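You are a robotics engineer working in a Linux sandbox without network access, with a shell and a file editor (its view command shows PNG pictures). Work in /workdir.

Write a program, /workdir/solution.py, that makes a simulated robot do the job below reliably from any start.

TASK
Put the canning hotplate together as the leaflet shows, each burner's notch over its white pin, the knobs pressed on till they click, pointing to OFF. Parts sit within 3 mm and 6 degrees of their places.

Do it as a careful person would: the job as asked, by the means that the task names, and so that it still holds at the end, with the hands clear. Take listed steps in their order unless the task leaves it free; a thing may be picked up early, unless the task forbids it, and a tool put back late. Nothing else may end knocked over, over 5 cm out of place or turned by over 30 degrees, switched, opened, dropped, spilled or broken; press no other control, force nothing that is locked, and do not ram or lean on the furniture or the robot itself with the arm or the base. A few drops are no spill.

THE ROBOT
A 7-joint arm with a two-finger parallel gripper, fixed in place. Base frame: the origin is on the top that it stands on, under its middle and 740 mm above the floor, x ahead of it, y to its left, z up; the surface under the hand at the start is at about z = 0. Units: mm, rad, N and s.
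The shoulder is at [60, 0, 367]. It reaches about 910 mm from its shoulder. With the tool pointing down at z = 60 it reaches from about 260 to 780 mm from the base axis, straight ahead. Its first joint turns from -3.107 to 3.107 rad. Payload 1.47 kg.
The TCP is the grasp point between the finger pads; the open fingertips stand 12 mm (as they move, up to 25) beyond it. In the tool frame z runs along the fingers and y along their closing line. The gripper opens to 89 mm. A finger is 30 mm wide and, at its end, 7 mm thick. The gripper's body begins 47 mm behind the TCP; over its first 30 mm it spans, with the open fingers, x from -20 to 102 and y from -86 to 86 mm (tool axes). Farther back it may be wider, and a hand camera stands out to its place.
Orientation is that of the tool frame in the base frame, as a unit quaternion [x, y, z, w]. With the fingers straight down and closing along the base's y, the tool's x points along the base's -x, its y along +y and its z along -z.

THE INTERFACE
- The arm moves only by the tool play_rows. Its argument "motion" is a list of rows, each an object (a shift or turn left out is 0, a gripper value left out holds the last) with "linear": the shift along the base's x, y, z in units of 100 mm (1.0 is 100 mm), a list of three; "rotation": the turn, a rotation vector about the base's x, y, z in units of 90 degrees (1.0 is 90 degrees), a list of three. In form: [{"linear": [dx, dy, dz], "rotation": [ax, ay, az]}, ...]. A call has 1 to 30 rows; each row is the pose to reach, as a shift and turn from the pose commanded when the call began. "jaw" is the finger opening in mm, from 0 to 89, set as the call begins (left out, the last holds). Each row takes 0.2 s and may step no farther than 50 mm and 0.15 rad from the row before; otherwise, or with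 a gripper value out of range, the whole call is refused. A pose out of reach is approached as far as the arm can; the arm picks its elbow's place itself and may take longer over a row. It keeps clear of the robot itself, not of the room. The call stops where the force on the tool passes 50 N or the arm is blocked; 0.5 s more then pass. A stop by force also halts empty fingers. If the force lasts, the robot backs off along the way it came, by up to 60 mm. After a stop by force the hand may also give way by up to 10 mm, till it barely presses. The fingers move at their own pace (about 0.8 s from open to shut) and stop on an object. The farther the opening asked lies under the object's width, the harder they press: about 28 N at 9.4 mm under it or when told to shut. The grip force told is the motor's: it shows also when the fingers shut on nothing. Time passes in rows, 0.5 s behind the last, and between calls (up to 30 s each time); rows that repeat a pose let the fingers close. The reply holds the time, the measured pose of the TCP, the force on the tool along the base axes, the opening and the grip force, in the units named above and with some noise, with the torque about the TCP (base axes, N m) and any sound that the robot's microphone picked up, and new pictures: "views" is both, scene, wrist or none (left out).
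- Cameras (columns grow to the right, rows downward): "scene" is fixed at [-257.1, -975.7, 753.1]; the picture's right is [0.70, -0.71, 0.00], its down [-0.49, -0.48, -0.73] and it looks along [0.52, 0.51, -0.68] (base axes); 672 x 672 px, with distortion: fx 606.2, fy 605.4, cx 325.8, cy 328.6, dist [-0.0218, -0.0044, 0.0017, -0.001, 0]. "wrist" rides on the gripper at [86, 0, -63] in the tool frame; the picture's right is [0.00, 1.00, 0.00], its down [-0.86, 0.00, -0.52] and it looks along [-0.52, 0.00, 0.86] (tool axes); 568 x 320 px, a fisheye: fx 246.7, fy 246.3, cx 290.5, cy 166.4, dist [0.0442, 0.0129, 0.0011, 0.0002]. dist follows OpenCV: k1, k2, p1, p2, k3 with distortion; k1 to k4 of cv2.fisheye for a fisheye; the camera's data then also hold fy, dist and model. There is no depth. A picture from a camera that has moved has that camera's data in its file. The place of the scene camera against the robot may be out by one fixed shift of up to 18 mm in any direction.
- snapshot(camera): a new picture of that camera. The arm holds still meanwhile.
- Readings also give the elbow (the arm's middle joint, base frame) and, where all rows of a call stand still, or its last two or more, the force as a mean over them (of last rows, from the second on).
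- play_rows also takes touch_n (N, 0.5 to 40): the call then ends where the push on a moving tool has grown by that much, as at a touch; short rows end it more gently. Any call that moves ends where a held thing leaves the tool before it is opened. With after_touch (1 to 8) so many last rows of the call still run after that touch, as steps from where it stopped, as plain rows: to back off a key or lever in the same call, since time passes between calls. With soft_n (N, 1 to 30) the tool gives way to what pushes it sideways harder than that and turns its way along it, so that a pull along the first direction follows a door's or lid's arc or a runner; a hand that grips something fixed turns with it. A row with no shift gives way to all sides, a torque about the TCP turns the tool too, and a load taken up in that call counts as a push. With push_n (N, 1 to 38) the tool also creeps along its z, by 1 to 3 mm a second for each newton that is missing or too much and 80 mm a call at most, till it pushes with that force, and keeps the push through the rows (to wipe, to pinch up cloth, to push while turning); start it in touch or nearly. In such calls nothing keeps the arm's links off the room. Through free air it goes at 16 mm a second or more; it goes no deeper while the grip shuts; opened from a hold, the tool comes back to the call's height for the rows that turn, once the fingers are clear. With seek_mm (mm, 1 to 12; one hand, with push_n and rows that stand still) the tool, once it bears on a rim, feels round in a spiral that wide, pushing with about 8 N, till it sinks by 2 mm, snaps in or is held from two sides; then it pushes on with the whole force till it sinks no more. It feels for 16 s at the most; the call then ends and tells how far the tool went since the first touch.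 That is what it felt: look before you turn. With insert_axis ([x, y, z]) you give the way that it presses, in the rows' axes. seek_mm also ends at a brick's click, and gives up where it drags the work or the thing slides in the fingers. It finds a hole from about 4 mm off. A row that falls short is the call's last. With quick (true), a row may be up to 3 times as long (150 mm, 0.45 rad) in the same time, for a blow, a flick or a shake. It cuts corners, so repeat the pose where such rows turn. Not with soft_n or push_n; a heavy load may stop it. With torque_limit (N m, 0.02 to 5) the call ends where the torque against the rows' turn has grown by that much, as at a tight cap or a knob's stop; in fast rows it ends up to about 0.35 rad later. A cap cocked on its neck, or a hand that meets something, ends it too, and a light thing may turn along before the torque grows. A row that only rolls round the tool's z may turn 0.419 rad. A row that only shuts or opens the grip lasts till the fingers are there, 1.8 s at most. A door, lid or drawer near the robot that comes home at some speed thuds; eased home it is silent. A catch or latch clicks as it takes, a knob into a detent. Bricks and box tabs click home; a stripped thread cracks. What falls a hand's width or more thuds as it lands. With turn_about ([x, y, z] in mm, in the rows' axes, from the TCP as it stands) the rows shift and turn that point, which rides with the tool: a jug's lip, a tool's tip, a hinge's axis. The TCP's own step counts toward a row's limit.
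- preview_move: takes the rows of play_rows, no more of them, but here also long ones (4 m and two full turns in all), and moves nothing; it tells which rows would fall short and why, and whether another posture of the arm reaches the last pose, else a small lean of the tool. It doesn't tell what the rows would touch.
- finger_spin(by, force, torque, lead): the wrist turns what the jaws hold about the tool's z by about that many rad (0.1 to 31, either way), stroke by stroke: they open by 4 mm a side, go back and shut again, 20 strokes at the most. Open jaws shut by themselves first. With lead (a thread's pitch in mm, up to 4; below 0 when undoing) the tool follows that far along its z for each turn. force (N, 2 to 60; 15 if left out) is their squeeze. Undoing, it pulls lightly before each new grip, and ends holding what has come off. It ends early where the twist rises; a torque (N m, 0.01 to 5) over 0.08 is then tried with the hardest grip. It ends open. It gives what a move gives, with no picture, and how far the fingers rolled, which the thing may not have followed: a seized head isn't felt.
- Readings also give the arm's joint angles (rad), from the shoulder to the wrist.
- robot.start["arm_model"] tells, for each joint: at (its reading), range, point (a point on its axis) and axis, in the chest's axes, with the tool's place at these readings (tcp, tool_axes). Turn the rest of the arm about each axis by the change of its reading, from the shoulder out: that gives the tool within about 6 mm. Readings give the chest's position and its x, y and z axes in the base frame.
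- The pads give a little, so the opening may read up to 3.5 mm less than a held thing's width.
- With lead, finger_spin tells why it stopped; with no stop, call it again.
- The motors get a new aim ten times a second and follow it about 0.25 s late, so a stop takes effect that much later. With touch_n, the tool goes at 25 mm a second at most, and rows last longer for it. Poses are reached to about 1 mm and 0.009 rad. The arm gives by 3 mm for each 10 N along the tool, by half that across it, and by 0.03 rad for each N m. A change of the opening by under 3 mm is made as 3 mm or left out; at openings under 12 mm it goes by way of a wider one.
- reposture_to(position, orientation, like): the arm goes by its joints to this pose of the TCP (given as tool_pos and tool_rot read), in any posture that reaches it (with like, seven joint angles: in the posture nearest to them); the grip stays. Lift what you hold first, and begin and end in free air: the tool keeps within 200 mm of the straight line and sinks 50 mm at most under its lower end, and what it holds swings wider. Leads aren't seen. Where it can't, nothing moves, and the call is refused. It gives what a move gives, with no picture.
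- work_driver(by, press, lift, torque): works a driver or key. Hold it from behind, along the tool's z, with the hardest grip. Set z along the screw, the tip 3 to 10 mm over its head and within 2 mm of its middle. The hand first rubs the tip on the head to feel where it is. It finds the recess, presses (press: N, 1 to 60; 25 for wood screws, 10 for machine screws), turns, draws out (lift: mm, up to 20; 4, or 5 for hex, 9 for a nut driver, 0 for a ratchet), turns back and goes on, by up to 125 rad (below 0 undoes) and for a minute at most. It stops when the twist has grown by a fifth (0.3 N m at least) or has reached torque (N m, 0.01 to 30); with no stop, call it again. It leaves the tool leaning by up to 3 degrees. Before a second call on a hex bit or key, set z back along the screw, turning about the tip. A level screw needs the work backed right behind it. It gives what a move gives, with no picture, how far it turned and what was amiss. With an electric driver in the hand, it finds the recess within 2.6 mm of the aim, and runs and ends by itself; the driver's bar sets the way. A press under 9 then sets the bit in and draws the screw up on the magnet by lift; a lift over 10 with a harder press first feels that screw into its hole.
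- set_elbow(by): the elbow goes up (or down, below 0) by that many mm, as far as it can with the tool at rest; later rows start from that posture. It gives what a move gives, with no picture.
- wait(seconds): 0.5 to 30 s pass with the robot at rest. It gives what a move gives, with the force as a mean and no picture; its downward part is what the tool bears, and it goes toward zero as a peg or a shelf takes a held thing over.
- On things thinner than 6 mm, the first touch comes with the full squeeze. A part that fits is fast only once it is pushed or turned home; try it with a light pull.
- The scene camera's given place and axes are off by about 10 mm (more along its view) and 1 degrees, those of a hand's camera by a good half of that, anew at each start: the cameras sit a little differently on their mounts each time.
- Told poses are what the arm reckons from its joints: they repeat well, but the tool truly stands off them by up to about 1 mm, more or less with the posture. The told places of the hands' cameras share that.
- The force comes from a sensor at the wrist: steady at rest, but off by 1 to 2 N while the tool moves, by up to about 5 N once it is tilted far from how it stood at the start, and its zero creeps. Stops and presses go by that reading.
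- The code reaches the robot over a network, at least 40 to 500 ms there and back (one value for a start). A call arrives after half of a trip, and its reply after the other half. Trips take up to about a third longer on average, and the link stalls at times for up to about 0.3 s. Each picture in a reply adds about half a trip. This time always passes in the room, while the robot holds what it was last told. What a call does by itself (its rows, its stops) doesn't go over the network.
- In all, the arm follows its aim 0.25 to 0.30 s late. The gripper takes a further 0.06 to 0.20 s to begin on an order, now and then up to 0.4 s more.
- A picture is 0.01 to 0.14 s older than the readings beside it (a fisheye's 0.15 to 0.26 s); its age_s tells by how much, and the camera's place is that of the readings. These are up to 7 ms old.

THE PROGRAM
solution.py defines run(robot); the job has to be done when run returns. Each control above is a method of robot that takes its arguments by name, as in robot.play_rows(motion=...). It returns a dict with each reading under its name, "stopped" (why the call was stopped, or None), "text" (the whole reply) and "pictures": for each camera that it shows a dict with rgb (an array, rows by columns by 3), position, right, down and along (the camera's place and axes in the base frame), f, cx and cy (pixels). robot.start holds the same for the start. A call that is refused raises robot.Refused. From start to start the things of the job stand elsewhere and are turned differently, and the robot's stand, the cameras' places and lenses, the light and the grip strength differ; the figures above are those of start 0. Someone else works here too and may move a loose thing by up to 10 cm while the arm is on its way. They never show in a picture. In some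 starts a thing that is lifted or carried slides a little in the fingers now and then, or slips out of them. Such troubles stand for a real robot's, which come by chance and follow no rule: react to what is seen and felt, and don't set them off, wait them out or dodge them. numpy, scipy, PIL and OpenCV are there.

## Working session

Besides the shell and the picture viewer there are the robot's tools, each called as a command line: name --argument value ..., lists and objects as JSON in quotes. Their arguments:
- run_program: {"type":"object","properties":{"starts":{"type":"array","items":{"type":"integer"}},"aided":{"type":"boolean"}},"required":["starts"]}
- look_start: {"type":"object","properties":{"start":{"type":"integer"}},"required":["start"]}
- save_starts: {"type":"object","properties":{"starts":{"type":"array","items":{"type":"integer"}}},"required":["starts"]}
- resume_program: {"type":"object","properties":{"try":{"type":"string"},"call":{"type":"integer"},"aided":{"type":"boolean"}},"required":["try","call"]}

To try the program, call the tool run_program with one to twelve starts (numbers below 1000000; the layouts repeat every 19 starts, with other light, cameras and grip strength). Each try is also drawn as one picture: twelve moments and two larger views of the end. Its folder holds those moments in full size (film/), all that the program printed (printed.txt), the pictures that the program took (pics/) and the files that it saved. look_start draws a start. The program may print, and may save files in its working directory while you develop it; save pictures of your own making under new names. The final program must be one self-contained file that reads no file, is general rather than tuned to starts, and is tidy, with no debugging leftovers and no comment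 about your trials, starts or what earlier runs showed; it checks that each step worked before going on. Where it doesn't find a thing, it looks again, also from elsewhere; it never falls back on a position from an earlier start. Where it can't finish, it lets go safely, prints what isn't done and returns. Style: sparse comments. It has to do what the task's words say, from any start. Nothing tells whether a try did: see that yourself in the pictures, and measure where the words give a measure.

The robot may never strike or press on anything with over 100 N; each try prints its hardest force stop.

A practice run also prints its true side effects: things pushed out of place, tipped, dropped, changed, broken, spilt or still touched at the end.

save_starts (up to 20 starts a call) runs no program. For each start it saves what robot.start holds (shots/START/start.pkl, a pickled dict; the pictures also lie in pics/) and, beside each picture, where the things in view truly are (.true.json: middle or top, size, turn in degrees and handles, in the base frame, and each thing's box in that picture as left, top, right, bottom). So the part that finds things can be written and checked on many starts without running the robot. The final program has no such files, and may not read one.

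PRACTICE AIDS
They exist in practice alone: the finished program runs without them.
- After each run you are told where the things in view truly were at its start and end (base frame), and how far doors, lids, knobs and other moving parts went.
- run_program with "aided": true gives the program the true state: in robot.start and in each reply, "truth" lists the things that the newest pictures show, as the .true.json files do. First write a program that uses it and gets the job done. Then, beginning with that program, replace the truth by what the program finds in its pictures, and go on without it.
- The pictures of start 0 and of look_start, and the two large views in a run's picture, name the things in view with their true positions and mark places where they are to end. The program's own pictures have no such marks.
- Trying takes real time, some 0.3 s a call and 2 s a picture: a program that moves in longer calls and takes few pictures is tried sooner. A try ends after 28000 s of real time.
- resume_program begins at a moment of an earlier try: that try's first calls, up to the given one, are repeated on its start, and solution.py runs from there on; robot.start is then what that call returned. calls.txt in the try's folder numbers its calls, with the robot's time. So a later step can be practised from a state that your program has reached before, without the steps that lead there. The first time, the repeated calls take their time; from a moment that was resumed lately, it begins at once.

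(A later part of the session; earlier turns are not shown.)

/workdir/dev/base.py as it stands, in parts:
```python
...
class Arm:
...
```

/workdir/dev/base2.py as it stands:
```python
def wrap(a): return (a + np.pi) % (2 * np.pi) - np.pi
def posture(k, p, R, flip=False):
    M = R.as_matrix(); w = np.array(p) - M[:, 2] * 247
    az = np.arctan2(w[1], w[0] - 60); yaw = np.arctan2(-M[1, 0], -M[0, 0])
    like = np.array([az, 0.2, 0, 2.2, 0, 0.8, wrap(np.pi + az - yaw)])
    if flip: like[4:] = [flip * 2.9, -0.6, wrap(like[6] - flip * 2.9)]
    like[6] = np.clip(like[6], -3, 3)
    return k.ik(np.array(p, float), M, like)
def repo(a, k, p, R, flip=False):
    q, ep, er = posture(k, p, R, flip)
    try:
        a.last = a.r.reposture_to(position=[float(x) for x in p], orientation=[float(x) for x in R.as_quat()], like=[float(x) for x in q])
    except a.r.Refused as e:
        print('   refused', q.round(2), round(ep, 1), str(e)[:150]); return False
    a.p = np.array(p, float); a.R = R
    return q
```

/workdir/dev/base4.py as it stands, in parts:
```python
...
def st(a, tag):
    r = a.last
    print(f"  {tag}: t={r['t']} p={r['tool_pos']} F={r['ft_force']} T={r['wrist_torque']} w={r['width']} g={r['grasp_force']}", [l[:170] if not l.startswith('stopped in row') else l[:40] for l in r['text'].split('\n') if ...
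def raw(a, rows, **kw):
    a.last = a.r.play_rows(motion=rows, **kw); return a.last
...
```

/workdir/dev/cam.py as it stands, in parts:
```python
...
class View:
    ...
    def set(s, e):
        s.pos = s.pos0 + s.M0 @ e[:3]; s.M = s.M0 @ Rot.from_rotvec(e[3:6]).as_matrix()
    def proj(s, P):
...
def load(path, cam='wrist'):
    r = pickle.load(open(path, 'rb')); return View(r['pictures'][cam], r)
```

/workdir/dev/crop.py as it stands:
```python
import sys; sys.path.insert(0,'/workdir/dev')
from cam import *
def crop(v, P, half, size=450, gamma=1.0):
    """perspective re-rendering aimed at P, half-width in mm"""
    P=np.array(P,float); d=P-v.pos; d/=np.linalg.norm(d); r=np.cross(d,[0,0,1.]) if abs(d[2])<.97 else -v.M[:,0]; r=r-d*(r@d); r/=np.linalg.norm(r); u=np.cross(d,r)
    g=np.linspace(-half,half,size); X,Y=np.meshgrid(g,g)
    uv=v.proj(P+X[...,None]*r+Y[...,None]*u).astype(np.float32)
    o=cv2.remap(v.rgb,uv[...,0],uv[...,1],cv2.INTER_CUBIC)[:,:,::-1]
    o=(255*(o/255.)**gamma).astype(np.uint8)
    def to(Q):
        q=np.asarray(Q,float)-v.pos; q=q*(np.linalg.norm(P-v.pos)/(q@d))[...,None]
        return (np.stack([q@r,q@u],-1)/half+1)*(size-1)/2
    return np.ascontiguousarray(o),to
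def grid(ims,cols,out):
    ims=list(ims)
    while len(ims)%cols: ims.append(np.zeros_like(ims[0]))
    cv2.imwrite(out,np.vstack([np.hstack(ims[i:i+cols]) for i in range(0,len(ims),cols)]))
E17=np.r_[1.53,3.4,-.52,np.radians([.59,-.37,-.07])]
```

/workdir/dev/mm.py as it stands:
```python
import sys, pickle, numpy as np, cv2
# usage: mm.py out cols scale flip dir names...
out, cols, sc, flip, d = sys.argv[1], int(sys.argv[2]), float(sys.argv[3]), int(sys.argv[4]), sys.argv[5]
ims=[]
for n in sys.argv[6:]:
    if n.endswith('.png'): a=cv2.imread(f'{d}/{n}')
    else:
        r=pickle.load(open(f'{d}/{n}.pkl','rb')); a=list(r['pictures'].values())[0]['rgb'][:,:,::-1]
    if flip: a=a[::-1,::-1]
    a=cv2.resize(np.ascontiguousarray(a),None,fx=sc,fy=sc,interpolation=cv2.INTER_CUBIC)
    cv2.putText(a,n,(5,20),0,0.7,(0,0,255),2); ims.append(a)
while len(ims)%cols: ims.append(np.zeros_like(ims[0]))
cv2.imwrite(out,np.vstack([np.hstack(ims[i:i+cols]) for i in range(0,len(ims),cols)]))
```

run_program --starts '[17]' --aided true

```text
start 17: the program ran to its end; ended at 280 s after 120 calls; force stops 1, the hardest at 50 N; side effects: none; picture: runs/007_start17/film.png
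truly, at the start (base frame, mm): canning hotplate middle [270.0, -330.0, 40.0], turned -90.0 degrees; drip ring middle [187.0, 55.0, 16.0], turned -90.0 degrees; large burner head middle [257.0, -577.0, 19.0], turned 168.0 degrees; large burner cap middle [367.0, -36.0, 16.0], turned -29.0 degrees; pan support middle [430.0, 95.0, 28.0], turned 0.0 degrees; drip ring middle [167.0, -744.0, 16.0], turned 92.0 degrees; small burner head middle [267.0, -69.0, 19.0], turned 58.0 degrees; small burner cap middle [346.0, -568.0, 16.0], turned 171.0 degrees; pan support middle [347.0, -766.0, 28.0], turned -11.0 degrees; canning hotplate knob middle [180.0, -80.0, 21.0], turned -50.0 degrees; canning hotplate knob middle [32.0, -581.0, 13.0], turned -9.0 degrees; canning hotplate leaflet middle [530.0, -330.0, 133.0], turned -90.0 degrees
truly, at the end (base frame, mm): canning hotplate middle [270.0, -330.0, 40.0], turned -90.0 degrees; drip ring middle [290.0, -245.0, 66.0], turned -160.0 degrees; large burner head middle [290.0, -245.0, 71.0], turned -89.0 degrees; large burner cap middle [290.0, -244.0, 84.0], turned -89.0 degrees; pan support middle [430.0, 95.0, 28.0], turned 0.0 degrees; drip ring middle [290.0, -415.0, 66.0], turned 116.0 degrees; small burner head middle [290.0, -415.0, 71.0], turned -91.0 degrees; small burner cap middle [289.0, -415.0, 84.0], turned 171.0 degrees; pan support middle [347.0, -766.0, 28.0], turned -11.0 degrees; canning hotplate knob middle [180.0, -80.0, 21.0], turned -50.0 degrees; canning hotplate knob middle [179.0, -416.0, 73.0], turned -90.0 degrees; canning hotplate leaflet middle [530.0, -330.0, 133.0], turned -90.0 degrees; burner board middle [275.0, 5.0, 4.0], turned -90.0 degrees; second burner board middle [275.0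, -665.0, 4.0], turned -90.0 degrees
=213.0 p=[346.4, -567.9, 138.6] F=[0.3, -0.1, -1.6] T=[0.01, 0.03, -0.01] w=45.5 g=27.8 ['mean force: [0.22, 0.02, -1.46]', 'stops so far: 1, the hardest at 50 N']
   truth small burner cap [346.0, -568.0, 116.0] 171.0 0 [108.0, 124.0]
  over [ 289.6 -415.6  104.7]: t=220.4 p=[289.8, -415.0, 118.7] F=[0.2, 0.0, -1.4] T=[0.0, 0.02, 0.0] w=45.5 g=27.4 ['stops so far: 1, the hardest at 50 N']
   truth small burner cap [290.0, -415.0, 96.0] 171.0 0 [88.0, 104.0]
  touch: t=225.6 p=[289.9, -415.3, 106.8] F=[0.4, -0.3, -0.2] T=[-0.02, 0.02, 0.0] w=45.5 g=27.7 ['stops so far: 1, the hardest at 50 N', 'stopped in row 14: the force on the tool']
  open: t=226.9 p=[289.9, -415.3, 106.7] F=[0.4, -0.1, -0.1] T=[0.02, 0.04, 0.0] w=58.1 g=0.1 ['mean force: [0.31, -0.06, -0.06]', 'stops so far: 1, the hardest at 50 N']
   truth small burner cap [290.0, -415.0, 84.0] 171.0 0 [76.0, 92.0]
  at knob: t=239.3 p=[31.7, -580.3, 35.1] F=[0.0, 0.0, -0.1] T=[0.0, -0.01, 0.0] w=28.1 g=0.1 ['stops so far: 1, the hardest at 50 N']
  shut: t=240.9 p=[31.7, -580.4, 35.2] F=[0.0, 0.0, -0.1] T=[0.0, -0.03, 0.0] w=11.9 g=27.8 ['mean force: [0.12, -0.03, -0.09]', 'stops so far: 1, the hardest at 50 N']
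  lifted: t=245.2 p=[32.2, -580.2, 135.2] F=[0.3, 0.1, -0.5] T=[-0.01, 0.04, -0.01] w=11.9 g=28.2 ['mean force: [0.28, 0.09, -0.29]', 'stops so far: 1, the hardest at 50 N']
   truth canning hotplate knob [32.0, -581.0, 113.0] -9.0 0 [100.0, 126.0]
  over [ 178.7 -415.6   94.9]: t=253.8 p=[178.9, -415.6, 112.7] F=[0.4, 0.0, -0.3] T=[0.0, 0.05, 0.0] w=11.9 g=28.1 ['stops so far: 1, the hardest at 50 N']
   truth canning hotplate knob [179.0, -416.0, 90.0] -90.0 1 [77.0, 104.0]
  touch: t=260.2 p=[179.2, -415.8, 96.4] F=[0.4, 0.2, 0.7] T=[-0.02, 0.05, 0.0] w=11.9 g=28.2 ['stops so far: 1, the hardest at 50 N', 'stopped in row 20: the force on the tool']
  seek: t=270.1 p=[178.4, -415.5, 95.1] F=[0.9, -0.3, 0.2] T=[-0.02, 0.03, 0.0] w=11.9 g=28.3 ['mean force: [0.73, 1.3, 8.45]', 'the tool went since the first touch: [-0.5, 0.7, -1.2]', 'heard: snap', 'stops so far: 1, the hardest at 50 N', 'stopped in row 10: it sank and bears aga']
  open: t=271.7 p=[178.4, -415.5, 95.0] F=[0.4, -0.1, -0.2] T=[0.02, 0.05, 0.0] w=23.8 g=0.0 ['mean force: [0.45, -0.03, -0.07]', 'stops so far: 1, the hardest at 50 N']
   truth canning hotplate knob [179.0, -416.0, 73.0] -90.0 0 [60.0, 86.0]
end [ 260. -330.  199.] [-0.49 -0.02 -0.48  2.46 -0.2   0.78  2.33] [-0.1  0.2 -0.1] [-0.1  0.2 -0.2] [-0.94 -1.28 -0.26]
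```

```bash
cd /workdir; cat runs/007_start17/printed.txt | cut -c1-330
```

```text
  at ring: t=12.5 p=[160.4, -688.0, 40.5] F=[0.0, 0.0, 0.1] T=[0.01, 0.0, 0.0] w=19.5 g=0.0 []
  shut: t=14.2 p=[160.5, -688.1, 40.7] F=[0.2, -0.6, 0.2] T=[0.02, 0.0, 0.03] w=5.6 g=27.4 ['mean force: [0.1, -0.26, 0.12]']
  lifted: t=18.3 p=[160.7, -688.3, 140.5] F=[-0.1, -0.1, -0.8] T=[0.05, 0.0, 0.0] w=5.6 g=26.6 ['mean force: [-0.08, 0.01, -0.62]']
   truth drip ring [170.0, -743.0, 115.0] 95.0 0 [107.0, 124.0]
  over [ 261.6 -367.1   90.6]: t=26.6 p=[260.9, -367.2, 106.6] F=[-0.1, -0.1, -0.8] T=[0.05, 0.0, 0.0] w=5.6 g=27.0 []
   truth drip ring [289.0, -415.0, 82.0] 116.0 0 [73.0, 90.0]
  touch: t=32.7 p=[261.5, -367.8, 90.7] F=[0.0, -0.1, 0.7] T=[0.03, 0.04, 0.0] w=5.6 g=27.3 ['stopped in row 19: the force on the tool']
  open: t=34.2 p=[261.5, -367.8, 90.6] F=[-0.1, -0.3, 0.2] T=[0.05, -0.01, 0.0] w=15.8 g=0.0 ['mean force: [-0.07, -0.2, 0.28]']
   truth drip ring [290.0, -415.0, 66.0] 116.0 0 [58.0, 74.0]
  at ring: t=53.0 p=[242.7, 64.9, 41.0] F=[-0.1, -0.1, 0.0] T=[0.01, -0.02, 0.0] w=20.1 g=0.1 []
  shut: t=54.6 p=[242.7, 64.8, 41.1] F=[0.0, -0.3, 0.1] T=[0.0, -0.01, 0.02] w=5.0 g=26.2 ['mean force: [-0.12, -0.26, 0.14]']
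  lifted: t=57.9 p=[282.0, 64.6, 161.3] F=[0.1, -0.2, -0.9] T=[0.03, -0.02, 0.0] w=5.0 g=26.2 []
   truth drip ring [228.0, 55.0, 136.0] -91.0 0 [128.0, 144.0]
  over [ 317.8 -292.4   90.6]: t=66.6 p=[317.4, -292.1, 106.9] F=[0.2, -0.2, -0.7] T=[-0.01, 0.01, 0.0] w=5.0 g=26.3 []
   truth drip ring [290.0, -245.0, 82.0] -160.0 1 [73.0, 91.0]
  touch: t=72.7 p=[317.7, -292.4, 91.1] F=[0.0, -0.3, 0.0] T=[-0.01, -0.04, 0.0] w=5.0 g=26.3 ['stopped in row 19: the force on the tool']
  open: t=74.3 p=[317.7, -292.3, 91.0] F=[-0.1, -0.1, 0.2] T=[0.01, -0.03, 0.0] w=15.8 g=0.0 ['mean force: [-0.05, -0.09, 0.01]']
   truth drip ring [290.0, -245.0, 66.0] -160.0 0 [58.0, 74.0]
  at large burner head: t=89.6 p=[256.6, -576.0, 41.8] F=[0.1, -0.3, 0.2] T=[0.05, 0.01, 0.01] w=71.6 g=0.1 []
  shut: t=91.8 p=[257.0, -576.1, 42.0] F=[-0.3, 0.1, 0.3] T=[0.02, -0.02, 0.0] w=55.4 g=27.4 ['mean force: [0.01, -0.12, 0.33]']
  lifted: t=96.0 p=[256.9, -576.0, 141.6] F=[0.0, -0.1, -2.2] T=[0.02, -0.01, 0.0] w=55.4 g=27.9 ['mean force: [0.02, -0.11, -2.0]']
   truth large burner head [256.0, -576.0, 119.0] 168.0 0 [108.0, 130.0]
  over [ 289.8 -243.9   93.1]: t=110.0 p=[289.2, -244.2, 106.7] F=[0.0, -0.1, -2.0] T=[0.02, 0.0, 0.0] w=55.4 g=28.4 []
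   truth large burner head [290.0, -245.0, 84.0] -89.0 0 [73.0, 95.0]
  touch: t=115.4 p=[289.2, -244.1, 94.3] F=[0.1, -0.2, -1.9] T=[0.02, 0.0, 0.0] w=55.4 g=27.6 ['stopped in row 15: the force on the tool']
  open: t=116.8 p=[289.3, -244.1, 94.4] F=[0.0, -0.1, 0.2] T=[0.02, -0.01, 0.0] w=68.3 g=0.2 ['mean force: [0.03, -0.13, -0.36]']
   truth large burner head [290.0, -245.0, 71.0] -89.0 0 [60.0, 82.0]
  at small burner head: t=136.4 p=[266.9, -69.8, 41.6] F=[0.0, -0.1, 0.0] T=[0.02, -0.02, 0.0] w=60.4 g=0.0 []
  shut: t=138.6 p=[266.8, -69.7, 41.7] F=[0.3, -0.3, -0.1] T=[0.04, 0.01, 0.01] w=43.6 g=27.4 ['mean force: [-0.02, -0.07, 0.72]']
  lifted: t=142.8 p=[266.4, -69.6, 141.5] F=[0.0, -0.2, -1.6] T=[0.04, -0.02, 0.0] w=43.6 g=28.0 ['mean force: [-0.24, -0.18, -1.36]']
   truth small burner head [266.0, -69.0, 119.0] 57.0 0 [108.0, 130.0]
  over [ 289.6 -415.6   94.9]: t=152.8 p=[289.4, -415.3, 108.8] F=[0.0, 0.0, -1.5] T=[0.01, -0.02, 0.0] w=43.6 g=27.7 []
   truth small burner head [290.0, -415.0, 86.0] -91.0 0 [75.0, 97.0]
  touch: t=159.1 p=[289.1, -416.4, 94.7] F=[-0.1, -1.2, -0.8] T=[0.11, -0.03, 0.0] w=43.6 g=28.0 ['stops so far: 1, the hardest at 50 N', 'stopped in row 18: the force on the tool']
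  open: t=160.4 p=[289.5, -415.6, 93.7] F=[0.0, -0.2, -0.2] T=[0.04, -0.01, 0.0] w=56.1 g=0.0 ['mean force: [-0.01, -0.07, -0.19]', 'stops so far: 1, the hardest at 50 N']
   truth small burner head [291.0, -416.0, 71.0] -91.0 0 [60.0, 82.0]
  at large burner cap: t=173.4 p=[366.8, -35.6, 36.4] F=[0.1, 0.1, -0.1] T=[-0.02, 0.0, 0.0] w=73.9 g=0.1 ['stops so far: 1, the hardest at 50 N']
  shut: t=175.5 p=[366.7, -35.6, 36.5] F=[-0.1, 0.0, 0.3] T=[0.01, -0.03, 0.0] w=57.8 g=27.2 ['mean force: [0.04, -0.03, 0.22]', 'stops so far: 1, the hardest at 50 N']
  lifted: t=179.7 p=[367.2, -35.1, 136.8] F=[0.0, 0.1, -2.2] T=[-0.01, -0.01, -0.01] w=57.8 g=27.5 ['mean force: [-0.07, 0.09, -2.03]', 'stops so far: 1, the hardest at 50 N']
   truth large burner cap [367.0, -36.0, 116.0] -29.0 0 [108.0, 124.0]
  over [ 289.8 -243.9  102.7]: t=187.6 p=[290.5, -243.8, 116.5] F=[0.1, 0.0, -2.1] T=[0.01, 0.0, 0.0] w=57.8 g=27.3 ['stops so far: 1, the hardest at 50 N']
   truth large burner cap [290.0, -244.0, 96.0] -89.0 0 [88.0, 104.0]
  touch: t=192.8 p=[290.0, -244.0, 105.0] F=[0.2, 0.1, -2.1] T=[-0.02, 0.01, 0.0] w=57.8 g=27.1 ['stops so far: 1, the hardest at 50 N', 'stopped in row 14: the force on the tool']
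  open: t=194.3 p=[290.0, -244.1, 104.7] F=[0.3, 0.1, -0.2] T=[-0.02, 0.02, 0.0] w=70.0 g=0.1 ['mean force: [0.21, -0.01, -0.62]', 'stops so far: 1, the hardest at 50 N']
   truth large burner cap [290.0, -244.0, 84.0] -89.0 0 [76.0, 92.0]
  at small burner cap: t=206.6 p=[346.4, -568.2, 38.4] F=[0.2, 0.0, -0.2] T=[0.01, 0.02, 0.0] w=62.0 g=0.0 ['stops so far: 1, the hardest at 50 N']
  shut: t=208.8 p=[346.5, -568.1, 38.6] F=[0.2, 0.2, 0.0] T=[-0.02, 0.02, 0.0] w=45.5 g=27.0 ['mean force: [0.17, 0.03, -0.03]', 'stops so far: 1, the hardest at 50 N']
  lifted: t=213.0 p=[346.4, -567.9, 138.6] F=[0.3, -0.1, -1.6] T=[0.01, 0.03, -0.01] w=45.5 g=27.8 ['mean force: [0.22, 0.02, -1.46]', 'stops so far: 1, the hardest at 50 N']
   truth small burner cap [346.0, -568.0, 116.0] 171.0 0 [108.0, 124.0]
  over [ 289.6 -415.6  104.7]: t=220.4 p=[289.8, -415.0, 118.7] F=[0.2, 0.0, -1.4] T=[0.0, 0.02, 0.0] w=45.5 g=27.4 ['stops so far: 1, the hardest at 50 N']
   truth small burner cap [290.0, -415.0, 96.0] 171.0 0 [88.0, 104.0]
  touch: t=225.6 p=[289.9, -415.3, 106.8] F=[0.4, -0.3, -0.2] T=[-0.02, 0.02, 0.0] w=45.5 g=27.7 ['stops so far: 1, the hardest at 50 N', 'stopped in row 14: the force on the tool']
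  open: t=226.9 p=[289.9, -415.3, 106.7] F=[0.4, -0.1, -0.1] T=[0.02, 0.04, 0.0] w=58.1 g=0.1 ['mean force: [0.31, -0.06, -0.06]', 'stops so far: 1, the hardest at 50 N']
   truth small burner cap [290.0, -415.0, 84.0] 171.0 0 [76.0, 92.0]
  at knob: t=239.3 p=[31.7, -580.3, 35.1] F=[0.0, 0.0, -0.1] T=[0.0, -0.01, 0.0] w=28.1 g=0.1 ['stops so far: 1, the hardest at 50 N']
  shut: t=240.9 p=[31.7, -580.4, 35.2] F=[0.0, 0.0, -0.1] T=[0.0, -0.03, 0.0] w=11.9 g=27.8 ['mean force: [0.12, -0.03, -0.09]', 'stops so far: 1, the hardest at 50 N']
  lifted: t=245.2 p=[32.2, -580.2, 135.2] F=[0.3, 0.1, -0.5] T=[-0.01, 0.04, -0.01] w=11.9 g=28.2 ['mean force: [0.28, 0.09, -0.29]', 'stops so far: 1, the hardest at 50 N']
   truth canning hotplate knob [32.0, -581.0, 113.0] -9.0 0 [100.0, 126.0]
  over [ 178.7 -415.6   94.9]: t=253.8 p=[178.9, -415.6, 112.7] F=[0.4, 0.0, -0.3] T=[0.0, 0.05, 0.0] w=11.9 g=28.1 ['stops so far: 1, the hardest at 50 N']
   truth canning hotplate knob [179.0, -416.0, 90.0] -90.0 1 [77.0, 104.0]
  touch: t=260.2 p=[179.2, -415.8, 96.4] F=[0.4, 0.2, 0.7] T=[-0.02, 0.05, 0.0] w=11.9 g=28.2 ['stops so far: 1, the hardest at 50 N', 'stopped in row 20: the force on the tool']
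  seek: t=270.1 p=[178.4, -415.5, 95.1] F=[0.9, -0.3, 0.2] T=[-0.02, 0.03, 0.0] w=11.9 g=28.3 ['mean force: [0.73, 1.3, 8.45]', 'the tool went since the first touch: [-0.5, 0.7, -1.2]', 'heard: snap', 'stops so far: 1, the hardest at 50 N', 'stopped in row 10: it sank and bears aga']
  open: t=271.7 p=[178.4, -415.5, 95.0] F=[0.4, -0.1, -0.2] T=[0.02, 0.05, 0.0] w=23.8 g=0.0 ['mean force: [0.45, -0.03, -0.07]', 'stops so far: 1, the hardest at 50 N']
   truth canning hotplate knob [179.0, -416.0, 73.0] -90.0 0 [60.0, 86.0]
end [ 260. -330.  199.] [-0.49 -0.02 -0.48  2.46 -0.2   0.78  2.33] [-0.1  0.2 -0.1] [-0.1  0.2 -0.2] [-0.94 -1.28 -0.26]
```

```bash
cd /workdir; ls runs/007_start17/*.pkl | xargs -n1 basename | tr '\n' ' '; cd runs/007_start17; python3 ../../dev/mm.py ../../dev/a.png 3 1.15 0 . $(ls hand_ring1* hand_ring2* over_ring* hand_largeburnerhead* over_largeburnerhead* put_largeburnerhead* over_smallburnerhead* put_smallburnerhead* hand_largeburnercap* over_smallburnercap* hand_knob* over_knob* put_knob* end.pkl | sed 's/.pkl//'); grep -n -i "force" calls.txt | head
```

```text
end.pkl hand_knob245.pkl hand_largeburnercap179.pkl hand_largeburnerhead96.pkl hand_ring18.pkl hand_ring2.pkl hand_smallburnercap213.pkl hand_smallburnerhead142.pkl over_knob253.pkl over_largeburnercap187.pkl over_largeburnerhead110.pkl over_ring26.pkl over_ring66.pkl over_smallburnercap220.pkl over_smallburnerhead152.pkl put_knob273.pkl put_largeburnercap196.pkl put_largeburnerhead118.pkl put_ring36.pkl put_ring76.pkl put_smallburnercap228.pkl put_smallburnerhead162.pkl 
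```

View /workdir/dev/a.png

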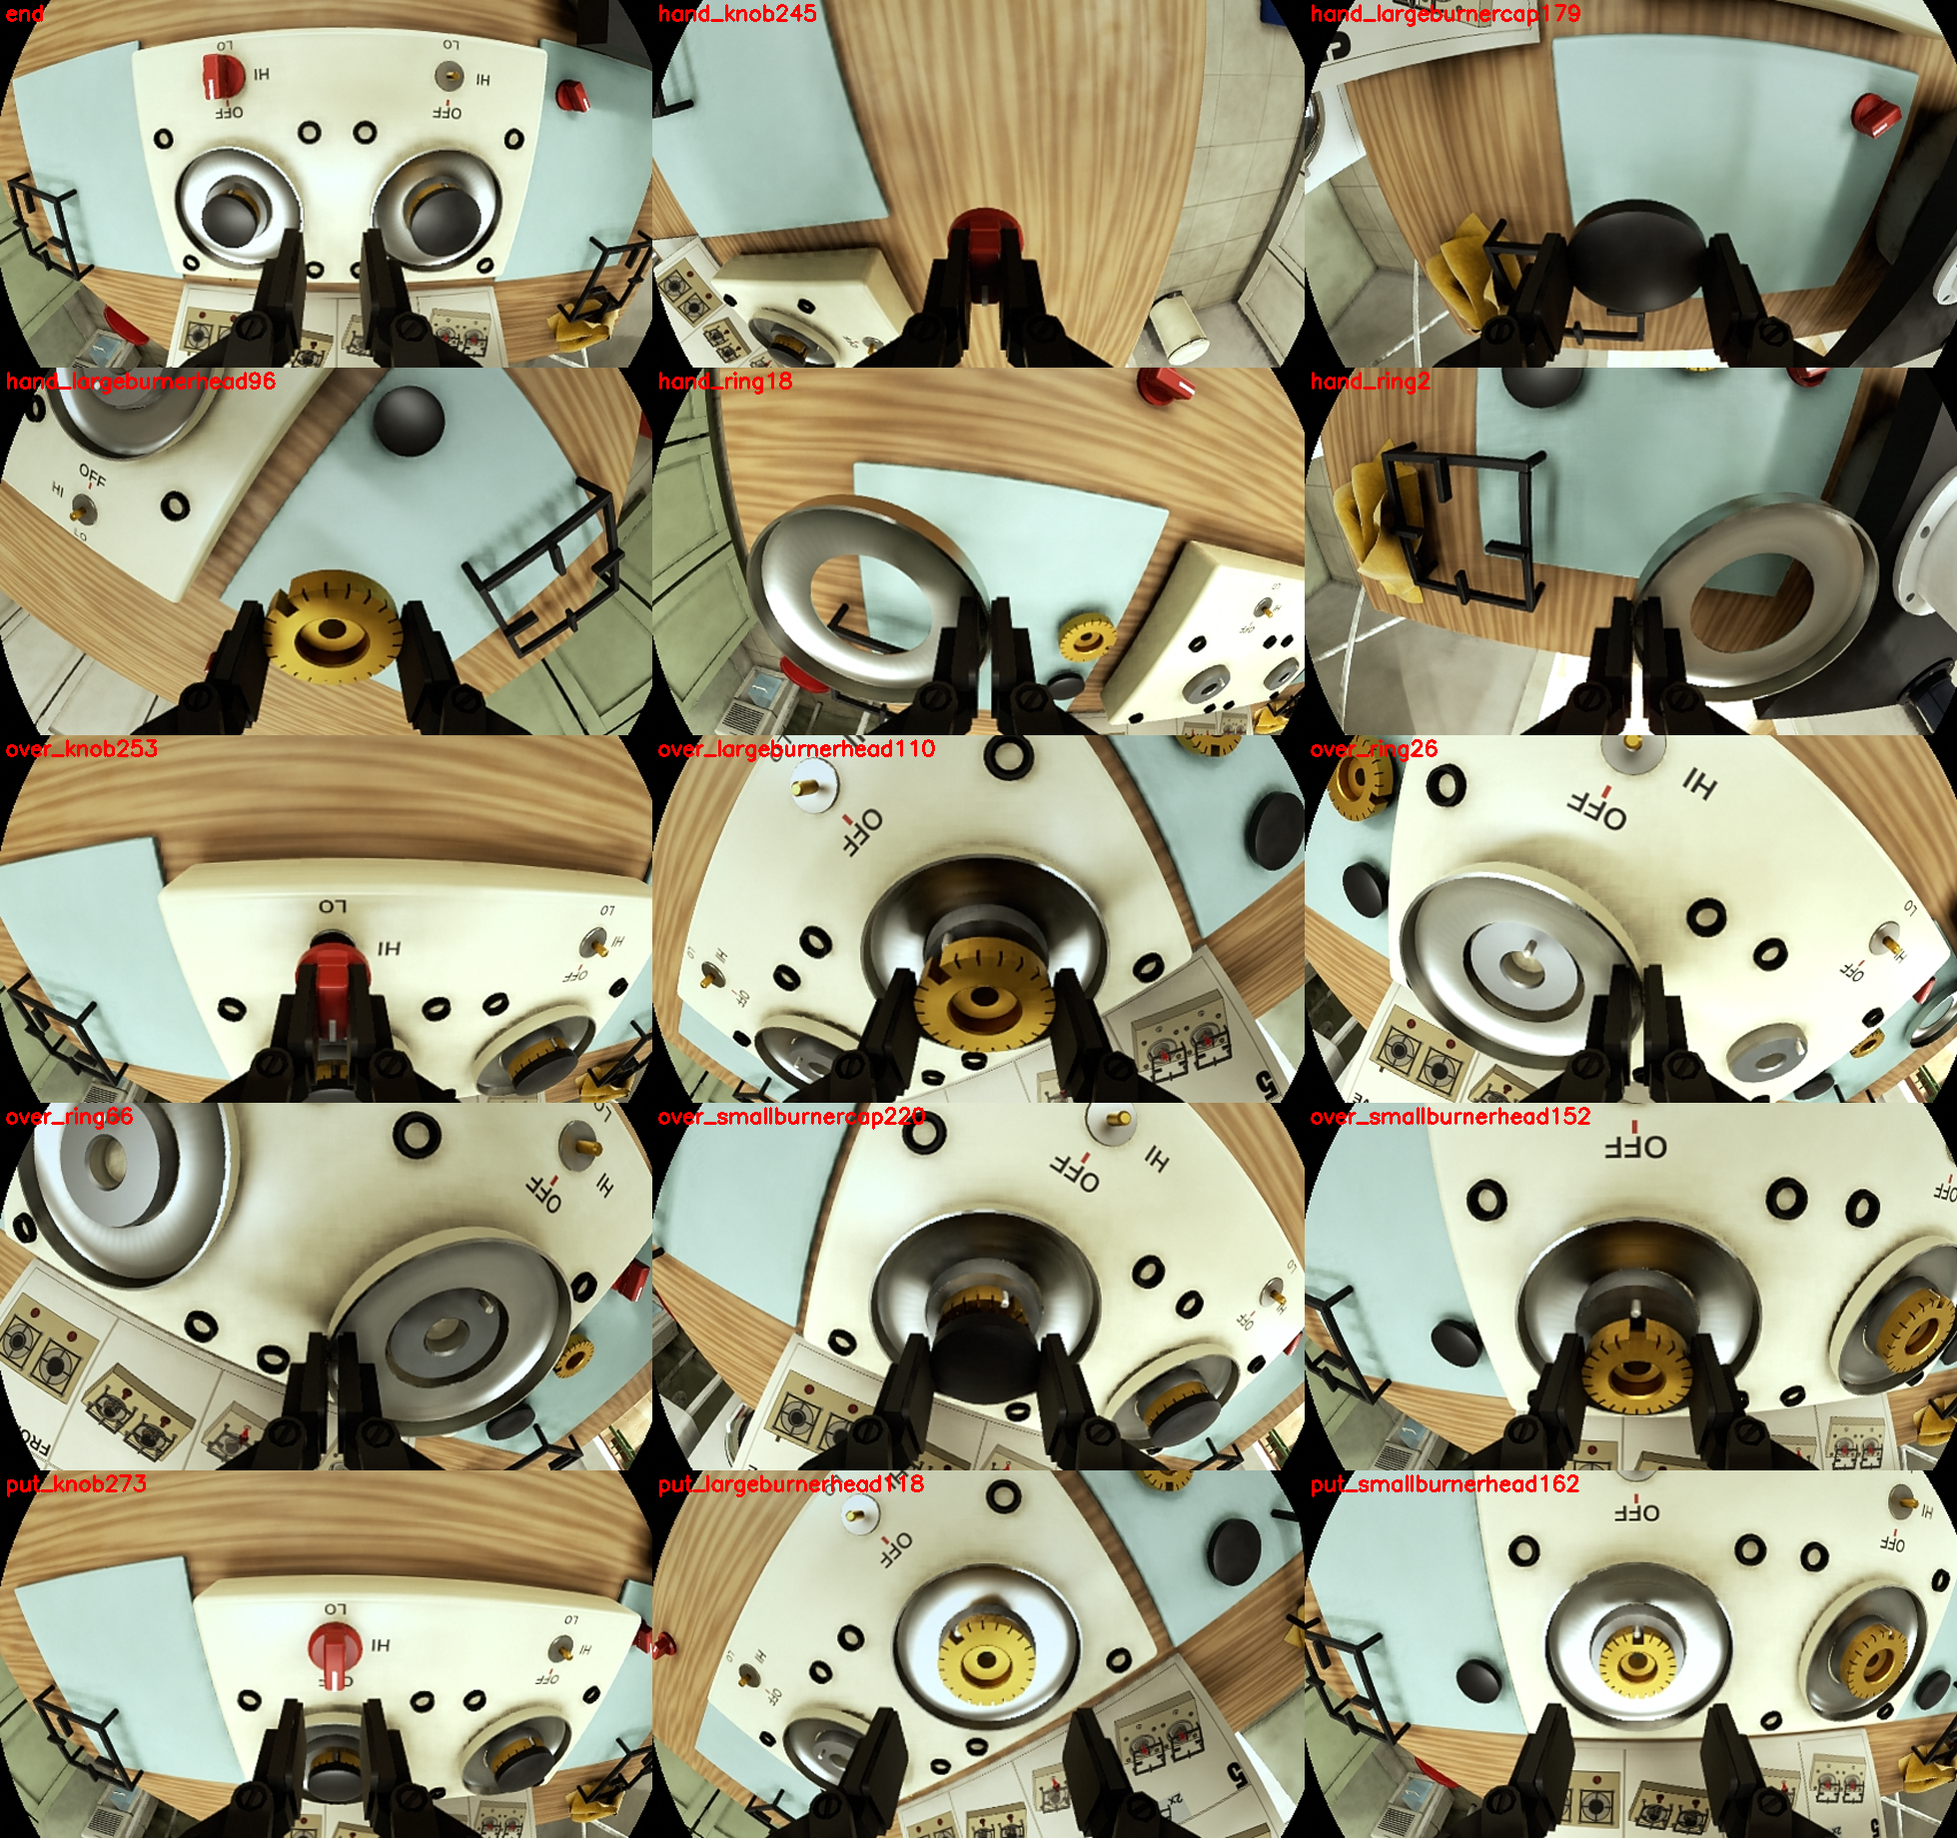

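```bash
cd /workdir; awk '$2>150 && $2<163' runs/007_start17/calls.txt; cat > dev/e7.py <<'E'
def run(robot):
    a = Arm(robot)
    r = raw(a, [dict(linear=[0, 0, -0.01 * i]) for i in range(1, 19)], touch_n=3); print(r['text'])
    r = raw(a, [{}]*2); st(a,'hold')
    r = raw(a, [dict(linear=[0, 0, 0.01 * i]) for i in range(1, 9)]); st(a,'up')
    for i in range(11):
        r = raw(a, [dict(linear=[0, 0, -0.01])]*2); st(a,'dn')
E
cat dev/base.py dev/kin.py dev/base2.py dev/base3.py dev/base4.py dev/e7.py > solution.py
```

```text
63 151.4 s play_rows
64 152.8 s play_rows
65 154.1 s play_rows
66 159.1 s play_rows
67 160.4 s play_rows
68 162.4 s play_rows
```

resume_program --try "007_start17" --call 65 --aided true

```text
start 17: the program ran to its end; ended at 179 s after 14 calls; force stops 2, the hardest at 50 N; side effects: stove body is still touched; small head is still touched; picture: runs/008_start17/film.png
truly, at the start (base frame, mm): canning hotplate middle [270.0, -330.0, 40.0], turned -90.0 degrees; drip ring middle [187.0, 55.0, 16.0], turned -90.0 degrees; large burner head middle [257.0, -577.0, 19.0], turned 168.0 degrees; large burner cap middle [367.0, -36.0, 16.0], turned -29.0 degrees; pan support middle [430.0, 95.0, 28.0], turned 0.0 degrees; drip ring middle [167.0, -744.0, 16.0], turned 92.0 degrees; small burner head middle [267.0, -69.0, 19.0], turned 58.0 degrees; small burner cap middle [346.0, -568.0, 16.0], turned 171.0 degrees; pan support middle [347.0, -766.0, 28.0], turned -11.0 degrees; canning hotplate knob middle [180.0, -80.0, 21.0], turned -50.0 degrees; canning hotplate knob middle [32.0, -581.0, 13.0], turned -9.0 degrees; canning hotplate leaflet middle [530.0, -330.0, 133.0], turned -90.0 degrees
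truly, at the end (base frame, mm): canning hotplate middle [270.0, -330.0, 40.0], turned -90.0 degrees; drip ring middle [290.0, -245.0, 66.0], turned -160.0 degrees; large burner head middle [290.0, -245.0, 71.0], turned -89.0 degrees; large burner cap middle [367.0, -36.0, 16.0], turned -29.0 degrees; pan support middle [430.0, 95.0, 28.0], turned 0.0 degrees; drip ring middle [290.0, -415.0, 66.0], turned 116.0 degrees; small burner head middle [290.0, -416.0, 71.0], turned -91.0 degrees; small burner cap middle [346.0, -568.0, 16.0], turned 171.0 degrees; pan support middle [347.0, -766.0, 28.0], turned -11.0 degrees; canning hotplate knob middle [180.0, -80.0, 21.0], turned -50.0 degrees; canning hotplate knob middle [32.0, -581.0, 13.0], turned -9.0 degrees; canning hotplate leaflet middle [530.0, -330.0, 133.0], turned -90.0 degrees; second burner board middle [275.0, -665.0, 4.0], turned -90.0 degrees; burner board middle [275.0, 5.0, 4.0], turned -90.0 degrees
t: 159.1
tool_pos: [289.3, -416.1, 93.8]
tool_rot: [0.001, 1.0, 0.0, -0.001]
ft_force: [-0.1, -0.4, -1.2]
wrist_torque: [0.04, -0.03, 0.0]
width: 43.6
grasp_force: 27.8
joint angles: [-0.688, 0.476, -0.361, 2.211, 0.337, 0.506, 1.836]
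elbow: [186.1, -126.9, 605.0]
joints allow a turn about the tool's z of: [1.745, -5.934]
chest position: [0.2, 0.1, 367.1]
chest axes: [[1.0, 0.0, 0.0], [0.0, 1.0, 0.0], [0.0, 0.0, 1.0]]
stops so far: 1, the hardest at 50 N
stopped in row 18: the force on the tool passed its limit at 50 N (the readings are from after the stop); the commanded pose is now the measured one
  hold: t=161.0 p=[289.3, -415.7, 93.6] F=[0.1, 0.0, -1.4] T=[0.01, -0.01, 0.0] w=43.6 g=28.1 ['mean force: [0.02, -0.14, -1.14]', 'stops so far: 1, the hardest at 50 N']
  up: t=163.6 p=[289.3, -416.2, 102.0] F=[-0.1, -0.1, -1.5] T=[0.01, -0.03, -0.01] w=43.6 g=27.5 ['stops so far: 1, the hardest at 50 N']
  dn: t=165.0 p=[289.1, -416.0, 100.9] F=[0.0, -0.2, -1.4] T=[0.02, -0.01, -0.01] w=43.6 g=27.6 ['stops so far: 1, the hardest at 50 N']
  dn: t=166.3 p=[289.2, -415.7, 99.9] F=[0.1, -0.1, -1.5] T=[0.02, 0.0, 0.0] w=43.6 g=27.7 ['stops so far: 1, the hardest at 50 N']
  dn: t=167.7 p=[288.9, -415.8, 98.3] F=[0.1, -0.2, -1.5] T=[0.03, 0.0, 0.0] w=43.6 g=27.8 ['stops so far: 1, the hardest at 50 N']
  dn: t=169.2 p=[288.9, -415.7, 98.0] F=[0.2, -0.1, -1.5] T=[0.02, 0.01, 0.0] w=43.6 g=27.8 ['stops so far: 1, the hardest at 50 N']
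  dn: t=170.5 p=[289.0, -415.7, 96.6] F=[0.0, 0.0, -1.5] T=[0.01, -0.01, 0.0] w=43.6 g=27.8 ['stops so far: 1, the hardest at 50 N']
  dn: t=172.0 p=[289.0, -415.8, 95.9] F=[0.1, -0.2, -1.5] T=[0.03, 0.01, 0.0] w=43.6 g=27.6 ['stops so far: 1, the hardest at 50 N']
  dn: t=173.5 p=[288.7, -415.8, 94.9] F=[0.1, -0.1, -1.4] T=[0.02, 0.0, 0.0] w=43.6 g=27.7 ['stops so far: 1, the hardest at 50 N']
  dn: t=174.8 p=[288.9, -415.9, 93.7] F=[0.0, -0.2, -1.0] T=[0.01, 0.0, 0.0] w=43.6 g=27.9 ['stops so far: 1, the hardest at 50 N']
  dn: t=176.2 p=[288.9, -415.8, 93.7] F=[-0.1, 0.0, -0.2] T=[0.01, -0.01, 0.01] w=43.6 g=26.8 ['stops so far: 1, the hardest at 50 N']
  dn: t=177.6 p=[288.9, -415.9, 93.7] F=[-0.6, 0.9, 2.3] T=[0.03, -0.02, 0.0] w=43.6 g=28.2 ['stops so far: 1, the hardest at 50 N']
  dn: t=179.2 p=[288.8, -415.5, 93.7] F=[-0.1, 0.6, 0.4] T=[0.0, 0.0, 0.0] w=43.6 g=27.7 ['stops so far: 2, the hardest at 50 N', 'stopped in row 2: the force on the tool ']
```

```bash
cd /workdir; cat runs/008*/printed.txt | cut -c1-250
```

```text
t: 159.1
tool_pos: [289.3, -416.1, 93.8]
tool_rot: [0.001, 1.0, 0.0, -0.001]
ft_force: [-0.1, -0.4, -1.2]
wrist_torque: [0.04, -0.03, 0.0]
width: 43.6
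grasp_force: 27.8
joint angles: [-0.688, 0.476, -0.361, 2.211, 0.337, 0.506, 1.836]
elbow: [186.1, -126.9, 605.0]
joints allow a turn about the tool's z of: [1.745, -5.934]
chest position: [0.2, 0.1, 367.1]
chest axes: [[1.0, 0.0, 0.0], [0.0, 1.0, 0.0], [0.0, 0.0, 1.0]]
stops so far: 1, the hardest at 50 N
stopped in row 18: the force on the tool passed its limit at 50 N (the readings are from after the stop); the commanded pose is now the measured one
  hold: t=161.0 p=[289.3, -415.7, 93.6] F=[0.1, 0.0, -1.4] T=[0.01, -0.01, 0.0] w=43.6 g=28.1 ['mean force: [0.02, -0.14, -1.14]', 'stops so far: 1, the hardest at 50 N']
  up: t=163.6 p=[289.3, -416.2, 102.0] F=[-0.1, -0.1, -1.5] T=[0.01, -0.03, -0.01] w=43.6 g=27.5 ['stops so far: 1, the hardest at 50 N']
  dn: t=165.0 p=[289.1, -416.0, 100.9] F=[0.0, -0.2, -1.4] T=[0.02, -0.01, -0.01] w=43.6 g=27.6 ['stops so far: 1, the hardest at 50 N']
  dn: t=166.3 p=[289.2, -415.7, 99.9] F=[0.1, -0.1, -1.5] T=[0.02, 0.0, 0.0] w=43.6 g=27.7 ['stops so far: 1, the hardest at 50 N']
  dn: t=167.7 p=[288.9, -415.8, 98.3] F=[0.1, -0.2, -1.5] T=[0.03, 0.0, 0.0] w=43.6 g=27.8 ['stops so far: 1, the hardest at 50 N']
  dn: t=169.2 p=[288.9, -415.7, 98.0] F=[0.2, -0.1, -1.5] T=[0.02, 0.01, 0.0] w=43.6 g=27.8 ['stops so far: 1, the hardest at 50 N']
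  dn: t=170.5 p=[289.0, -415.7, 96.6] F=[0.0, 0.0, -1.5] T=[0.01, -0.01, 0.0] w=43.6 g=27.8 ['stops so far: 1, the hardest at 50 N']
  dn: t=172.0 p=[289.0, -415.8, 95.9] F=[0.1, -0.2, -1.5] T=[0.03, 0.01, 0.0] w=43.6 g=27.6 ['stops so far: 1, the hardest at 50 N']
  dn: t=173.5 p=[288.7, -415.8, 94.9] F=[0.1, -0.1, -1.4] T=[0.02, 0.0, 0.0] w=43.6 g=27.7 ['stops so far: 1, the hardest at 50 N']
  dn: t=174.8 p=[288.9, -415.9, 93.7] F=[0.0, -0.2, -1.0] T=[0.01, 0.0, 0.0] w=43.6 g=27.9 ['stops so far: 1, the hardest at 50 N']
  dn: t=176.2 p=[288.9, -415.8, 93.7] F=[-0.1, 0.0, -0.2] T=[0.01, -0.01, 0.01] w=43.6 g=26.8 ['stops so far: 1, the hardest at 50 N']
  dn: t=177.6 p=[288.9, -415.9, 93.7] F=[-0.6, 0.9, 2.3] T=[0.03, -0.02, 0.0] w=43.6 g=28.2 ['stops so far: 1, the hardest at 50 N']
  dn: t=179.2 p=[288.8, -415.5, 93.7] F=[-0.1, 0.6, 0.4] T=[0.0, 0.0, 0.0] w=43.6 g=27.7 ['stops so far: 2, the hardest at 50 N', 'stopped in row 2: the force on the tool ']
```

```bash
mkdir -p /workdir/src; cd /workdir; cat > src/00_head.py <<'E'
"""Assembles the canning hotplate: drip rings, burner heads, caps, pan supports, knobs."""
import cv2
import numpy as np
from scipy.spatial.transform import Rotation

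UP = np.array([0., 0., 1.])
E
cat > src/10_geom.py <<'E'


# ---------------------------------------------------------------- poses

def rot(vector):
    return Rotation.from_rotvec(vector).as_matrix()


def rotvec(matrix):
    return Rotation.from_matrix(matrix[:3, :3]).as_rotvec()


def pose(position=(0, 0, 0), turn=(0, 0, 0)):
    T = np.eye(4)
    T[:3, :3], T[:3, 3] = rot(turn), position
    return T


def upright(x, y, z, yaw=0.):
    return pose((x, y, z), (0, 0, yaw))


def inv(T):
    return np.linalg.inv(T)


def apply(T, points):
    return np.asarray(points, float) @ T[:3, :3].T + T[:3, 3]


def shifted(T, shift):
    return pose(shift) @ T


def turned(T, turn, about=None):
    about = T[:3, 3] if about is None else about
    return pose(about, turn) @ pose(-np.asarray(about)) @ T


def unit(v):
    return v / (np.linalg.norm(v, axis=-1, keepdims=True) + 1e-12)


def wrap(angle, period=2 * np.pi):
    return (angle + period / 2) % period - period / 2


def heading(T):
    return np.arctan2(T[1, 0] - T[0, 1], T[0, 0] + T[1, 1])


def tilt(T):
    return np.arccos(np.clip(T[2, 2], -1, 1))


def swing_between(a, b):
    axis = np.cross(a, b)
    return unit(axis) * np.arctan2(np.linalg.norm(axis), np.dot(a, b))


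def around(angles, radius=1., z=0.):
    angles = np.asarray(angles, float)
    return np.stack(np.broadcast_arrays(radius * np.cos(angles), radius * np.sin(angles), z), -1)


def fingertip(width):
    """How far the fingertips stand beyond the TCP: the fingers swing on an arc."""
    return np.sqrt(55 ** 2 - ((width - 18) / 2) ** 2) - 30
E
cat > dev/fing.py <<'E'
import sys; sys.path.insert(0,'/workdir/dev')
from crop import *
def tipf(w): return np.sqrt(55**2-((w-18)/2)**2)-30
ims=[]
for w in (89,58,24,0):
    v=load(f'/workdir/runs/006_start17/w{w}.pkl'); R=Rot.from_quat(v.reply['tool_rot']); p=np.array(v.reply['tool_pos'])
    print(R.inv().apply(v.pos0-p).round(2), R.inv().apply(v.M0.T).round(3).tolist())
    v.set(E17); S=4
    o=(255*(v.rgb[170:,130:450,::-1]/255.)**.5).astype(np.uint8); o=cv2.resize(o,None,fx=S/1.4,fy=S/1.4,interpolation=cv2.INTER_CUBIC)
    t=tipf(w)
    for sg in (-1,1):
        for (x,y0,y1,z0,z1) in [(15,0,7,-18,0),(15,0,11,-42,-18),(17,4,26,-62,-38),(17,4,42,-90,-55)]:
            P=np.array([[a*x,sg*(w/2+y),t+z] for a in (-1,1) for y in (y0,y1) for z in (z0,z1)])
            uv=(v.proj(R.apply(P)+p)-[130,170]+.5)*S/1.4-.5
            if sg>0: cv2.polylines(o,[cv2.convexHull(uv.round().astype(np.int32))],True,(0,0,255),1)
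    ims.append(o)
grid(ims,2,'/workdir/dev/a.png')
E
python3 dev/fing.py
```

```text
[ 8.579e+01  5.000e-02 -6.338e+01] [[0.002, 1.0, -0.0], [-0.857, 0.001, -0.515], [-0.515, 0.001, 0.857]]
[ 85.59  -0.25 -62.98] [[0.001, 1.0, 0.0], [-0.857, 0.001, -0.515], [-0.515, 0.001, 0.857]]
[ 85.69   0.25 -63.08] [[0.001, 1.0, 0.001], [-0.857, 0.001, -0.515], [-0.515, -0.0, 0.857]]
[ 8.588e+01  6.000e-02 -6.306e+01] [[0.001, 1.0, -0.0], [-0.856, 0.001, -0.517], [-0.517, 0.001, 0.856]]
```

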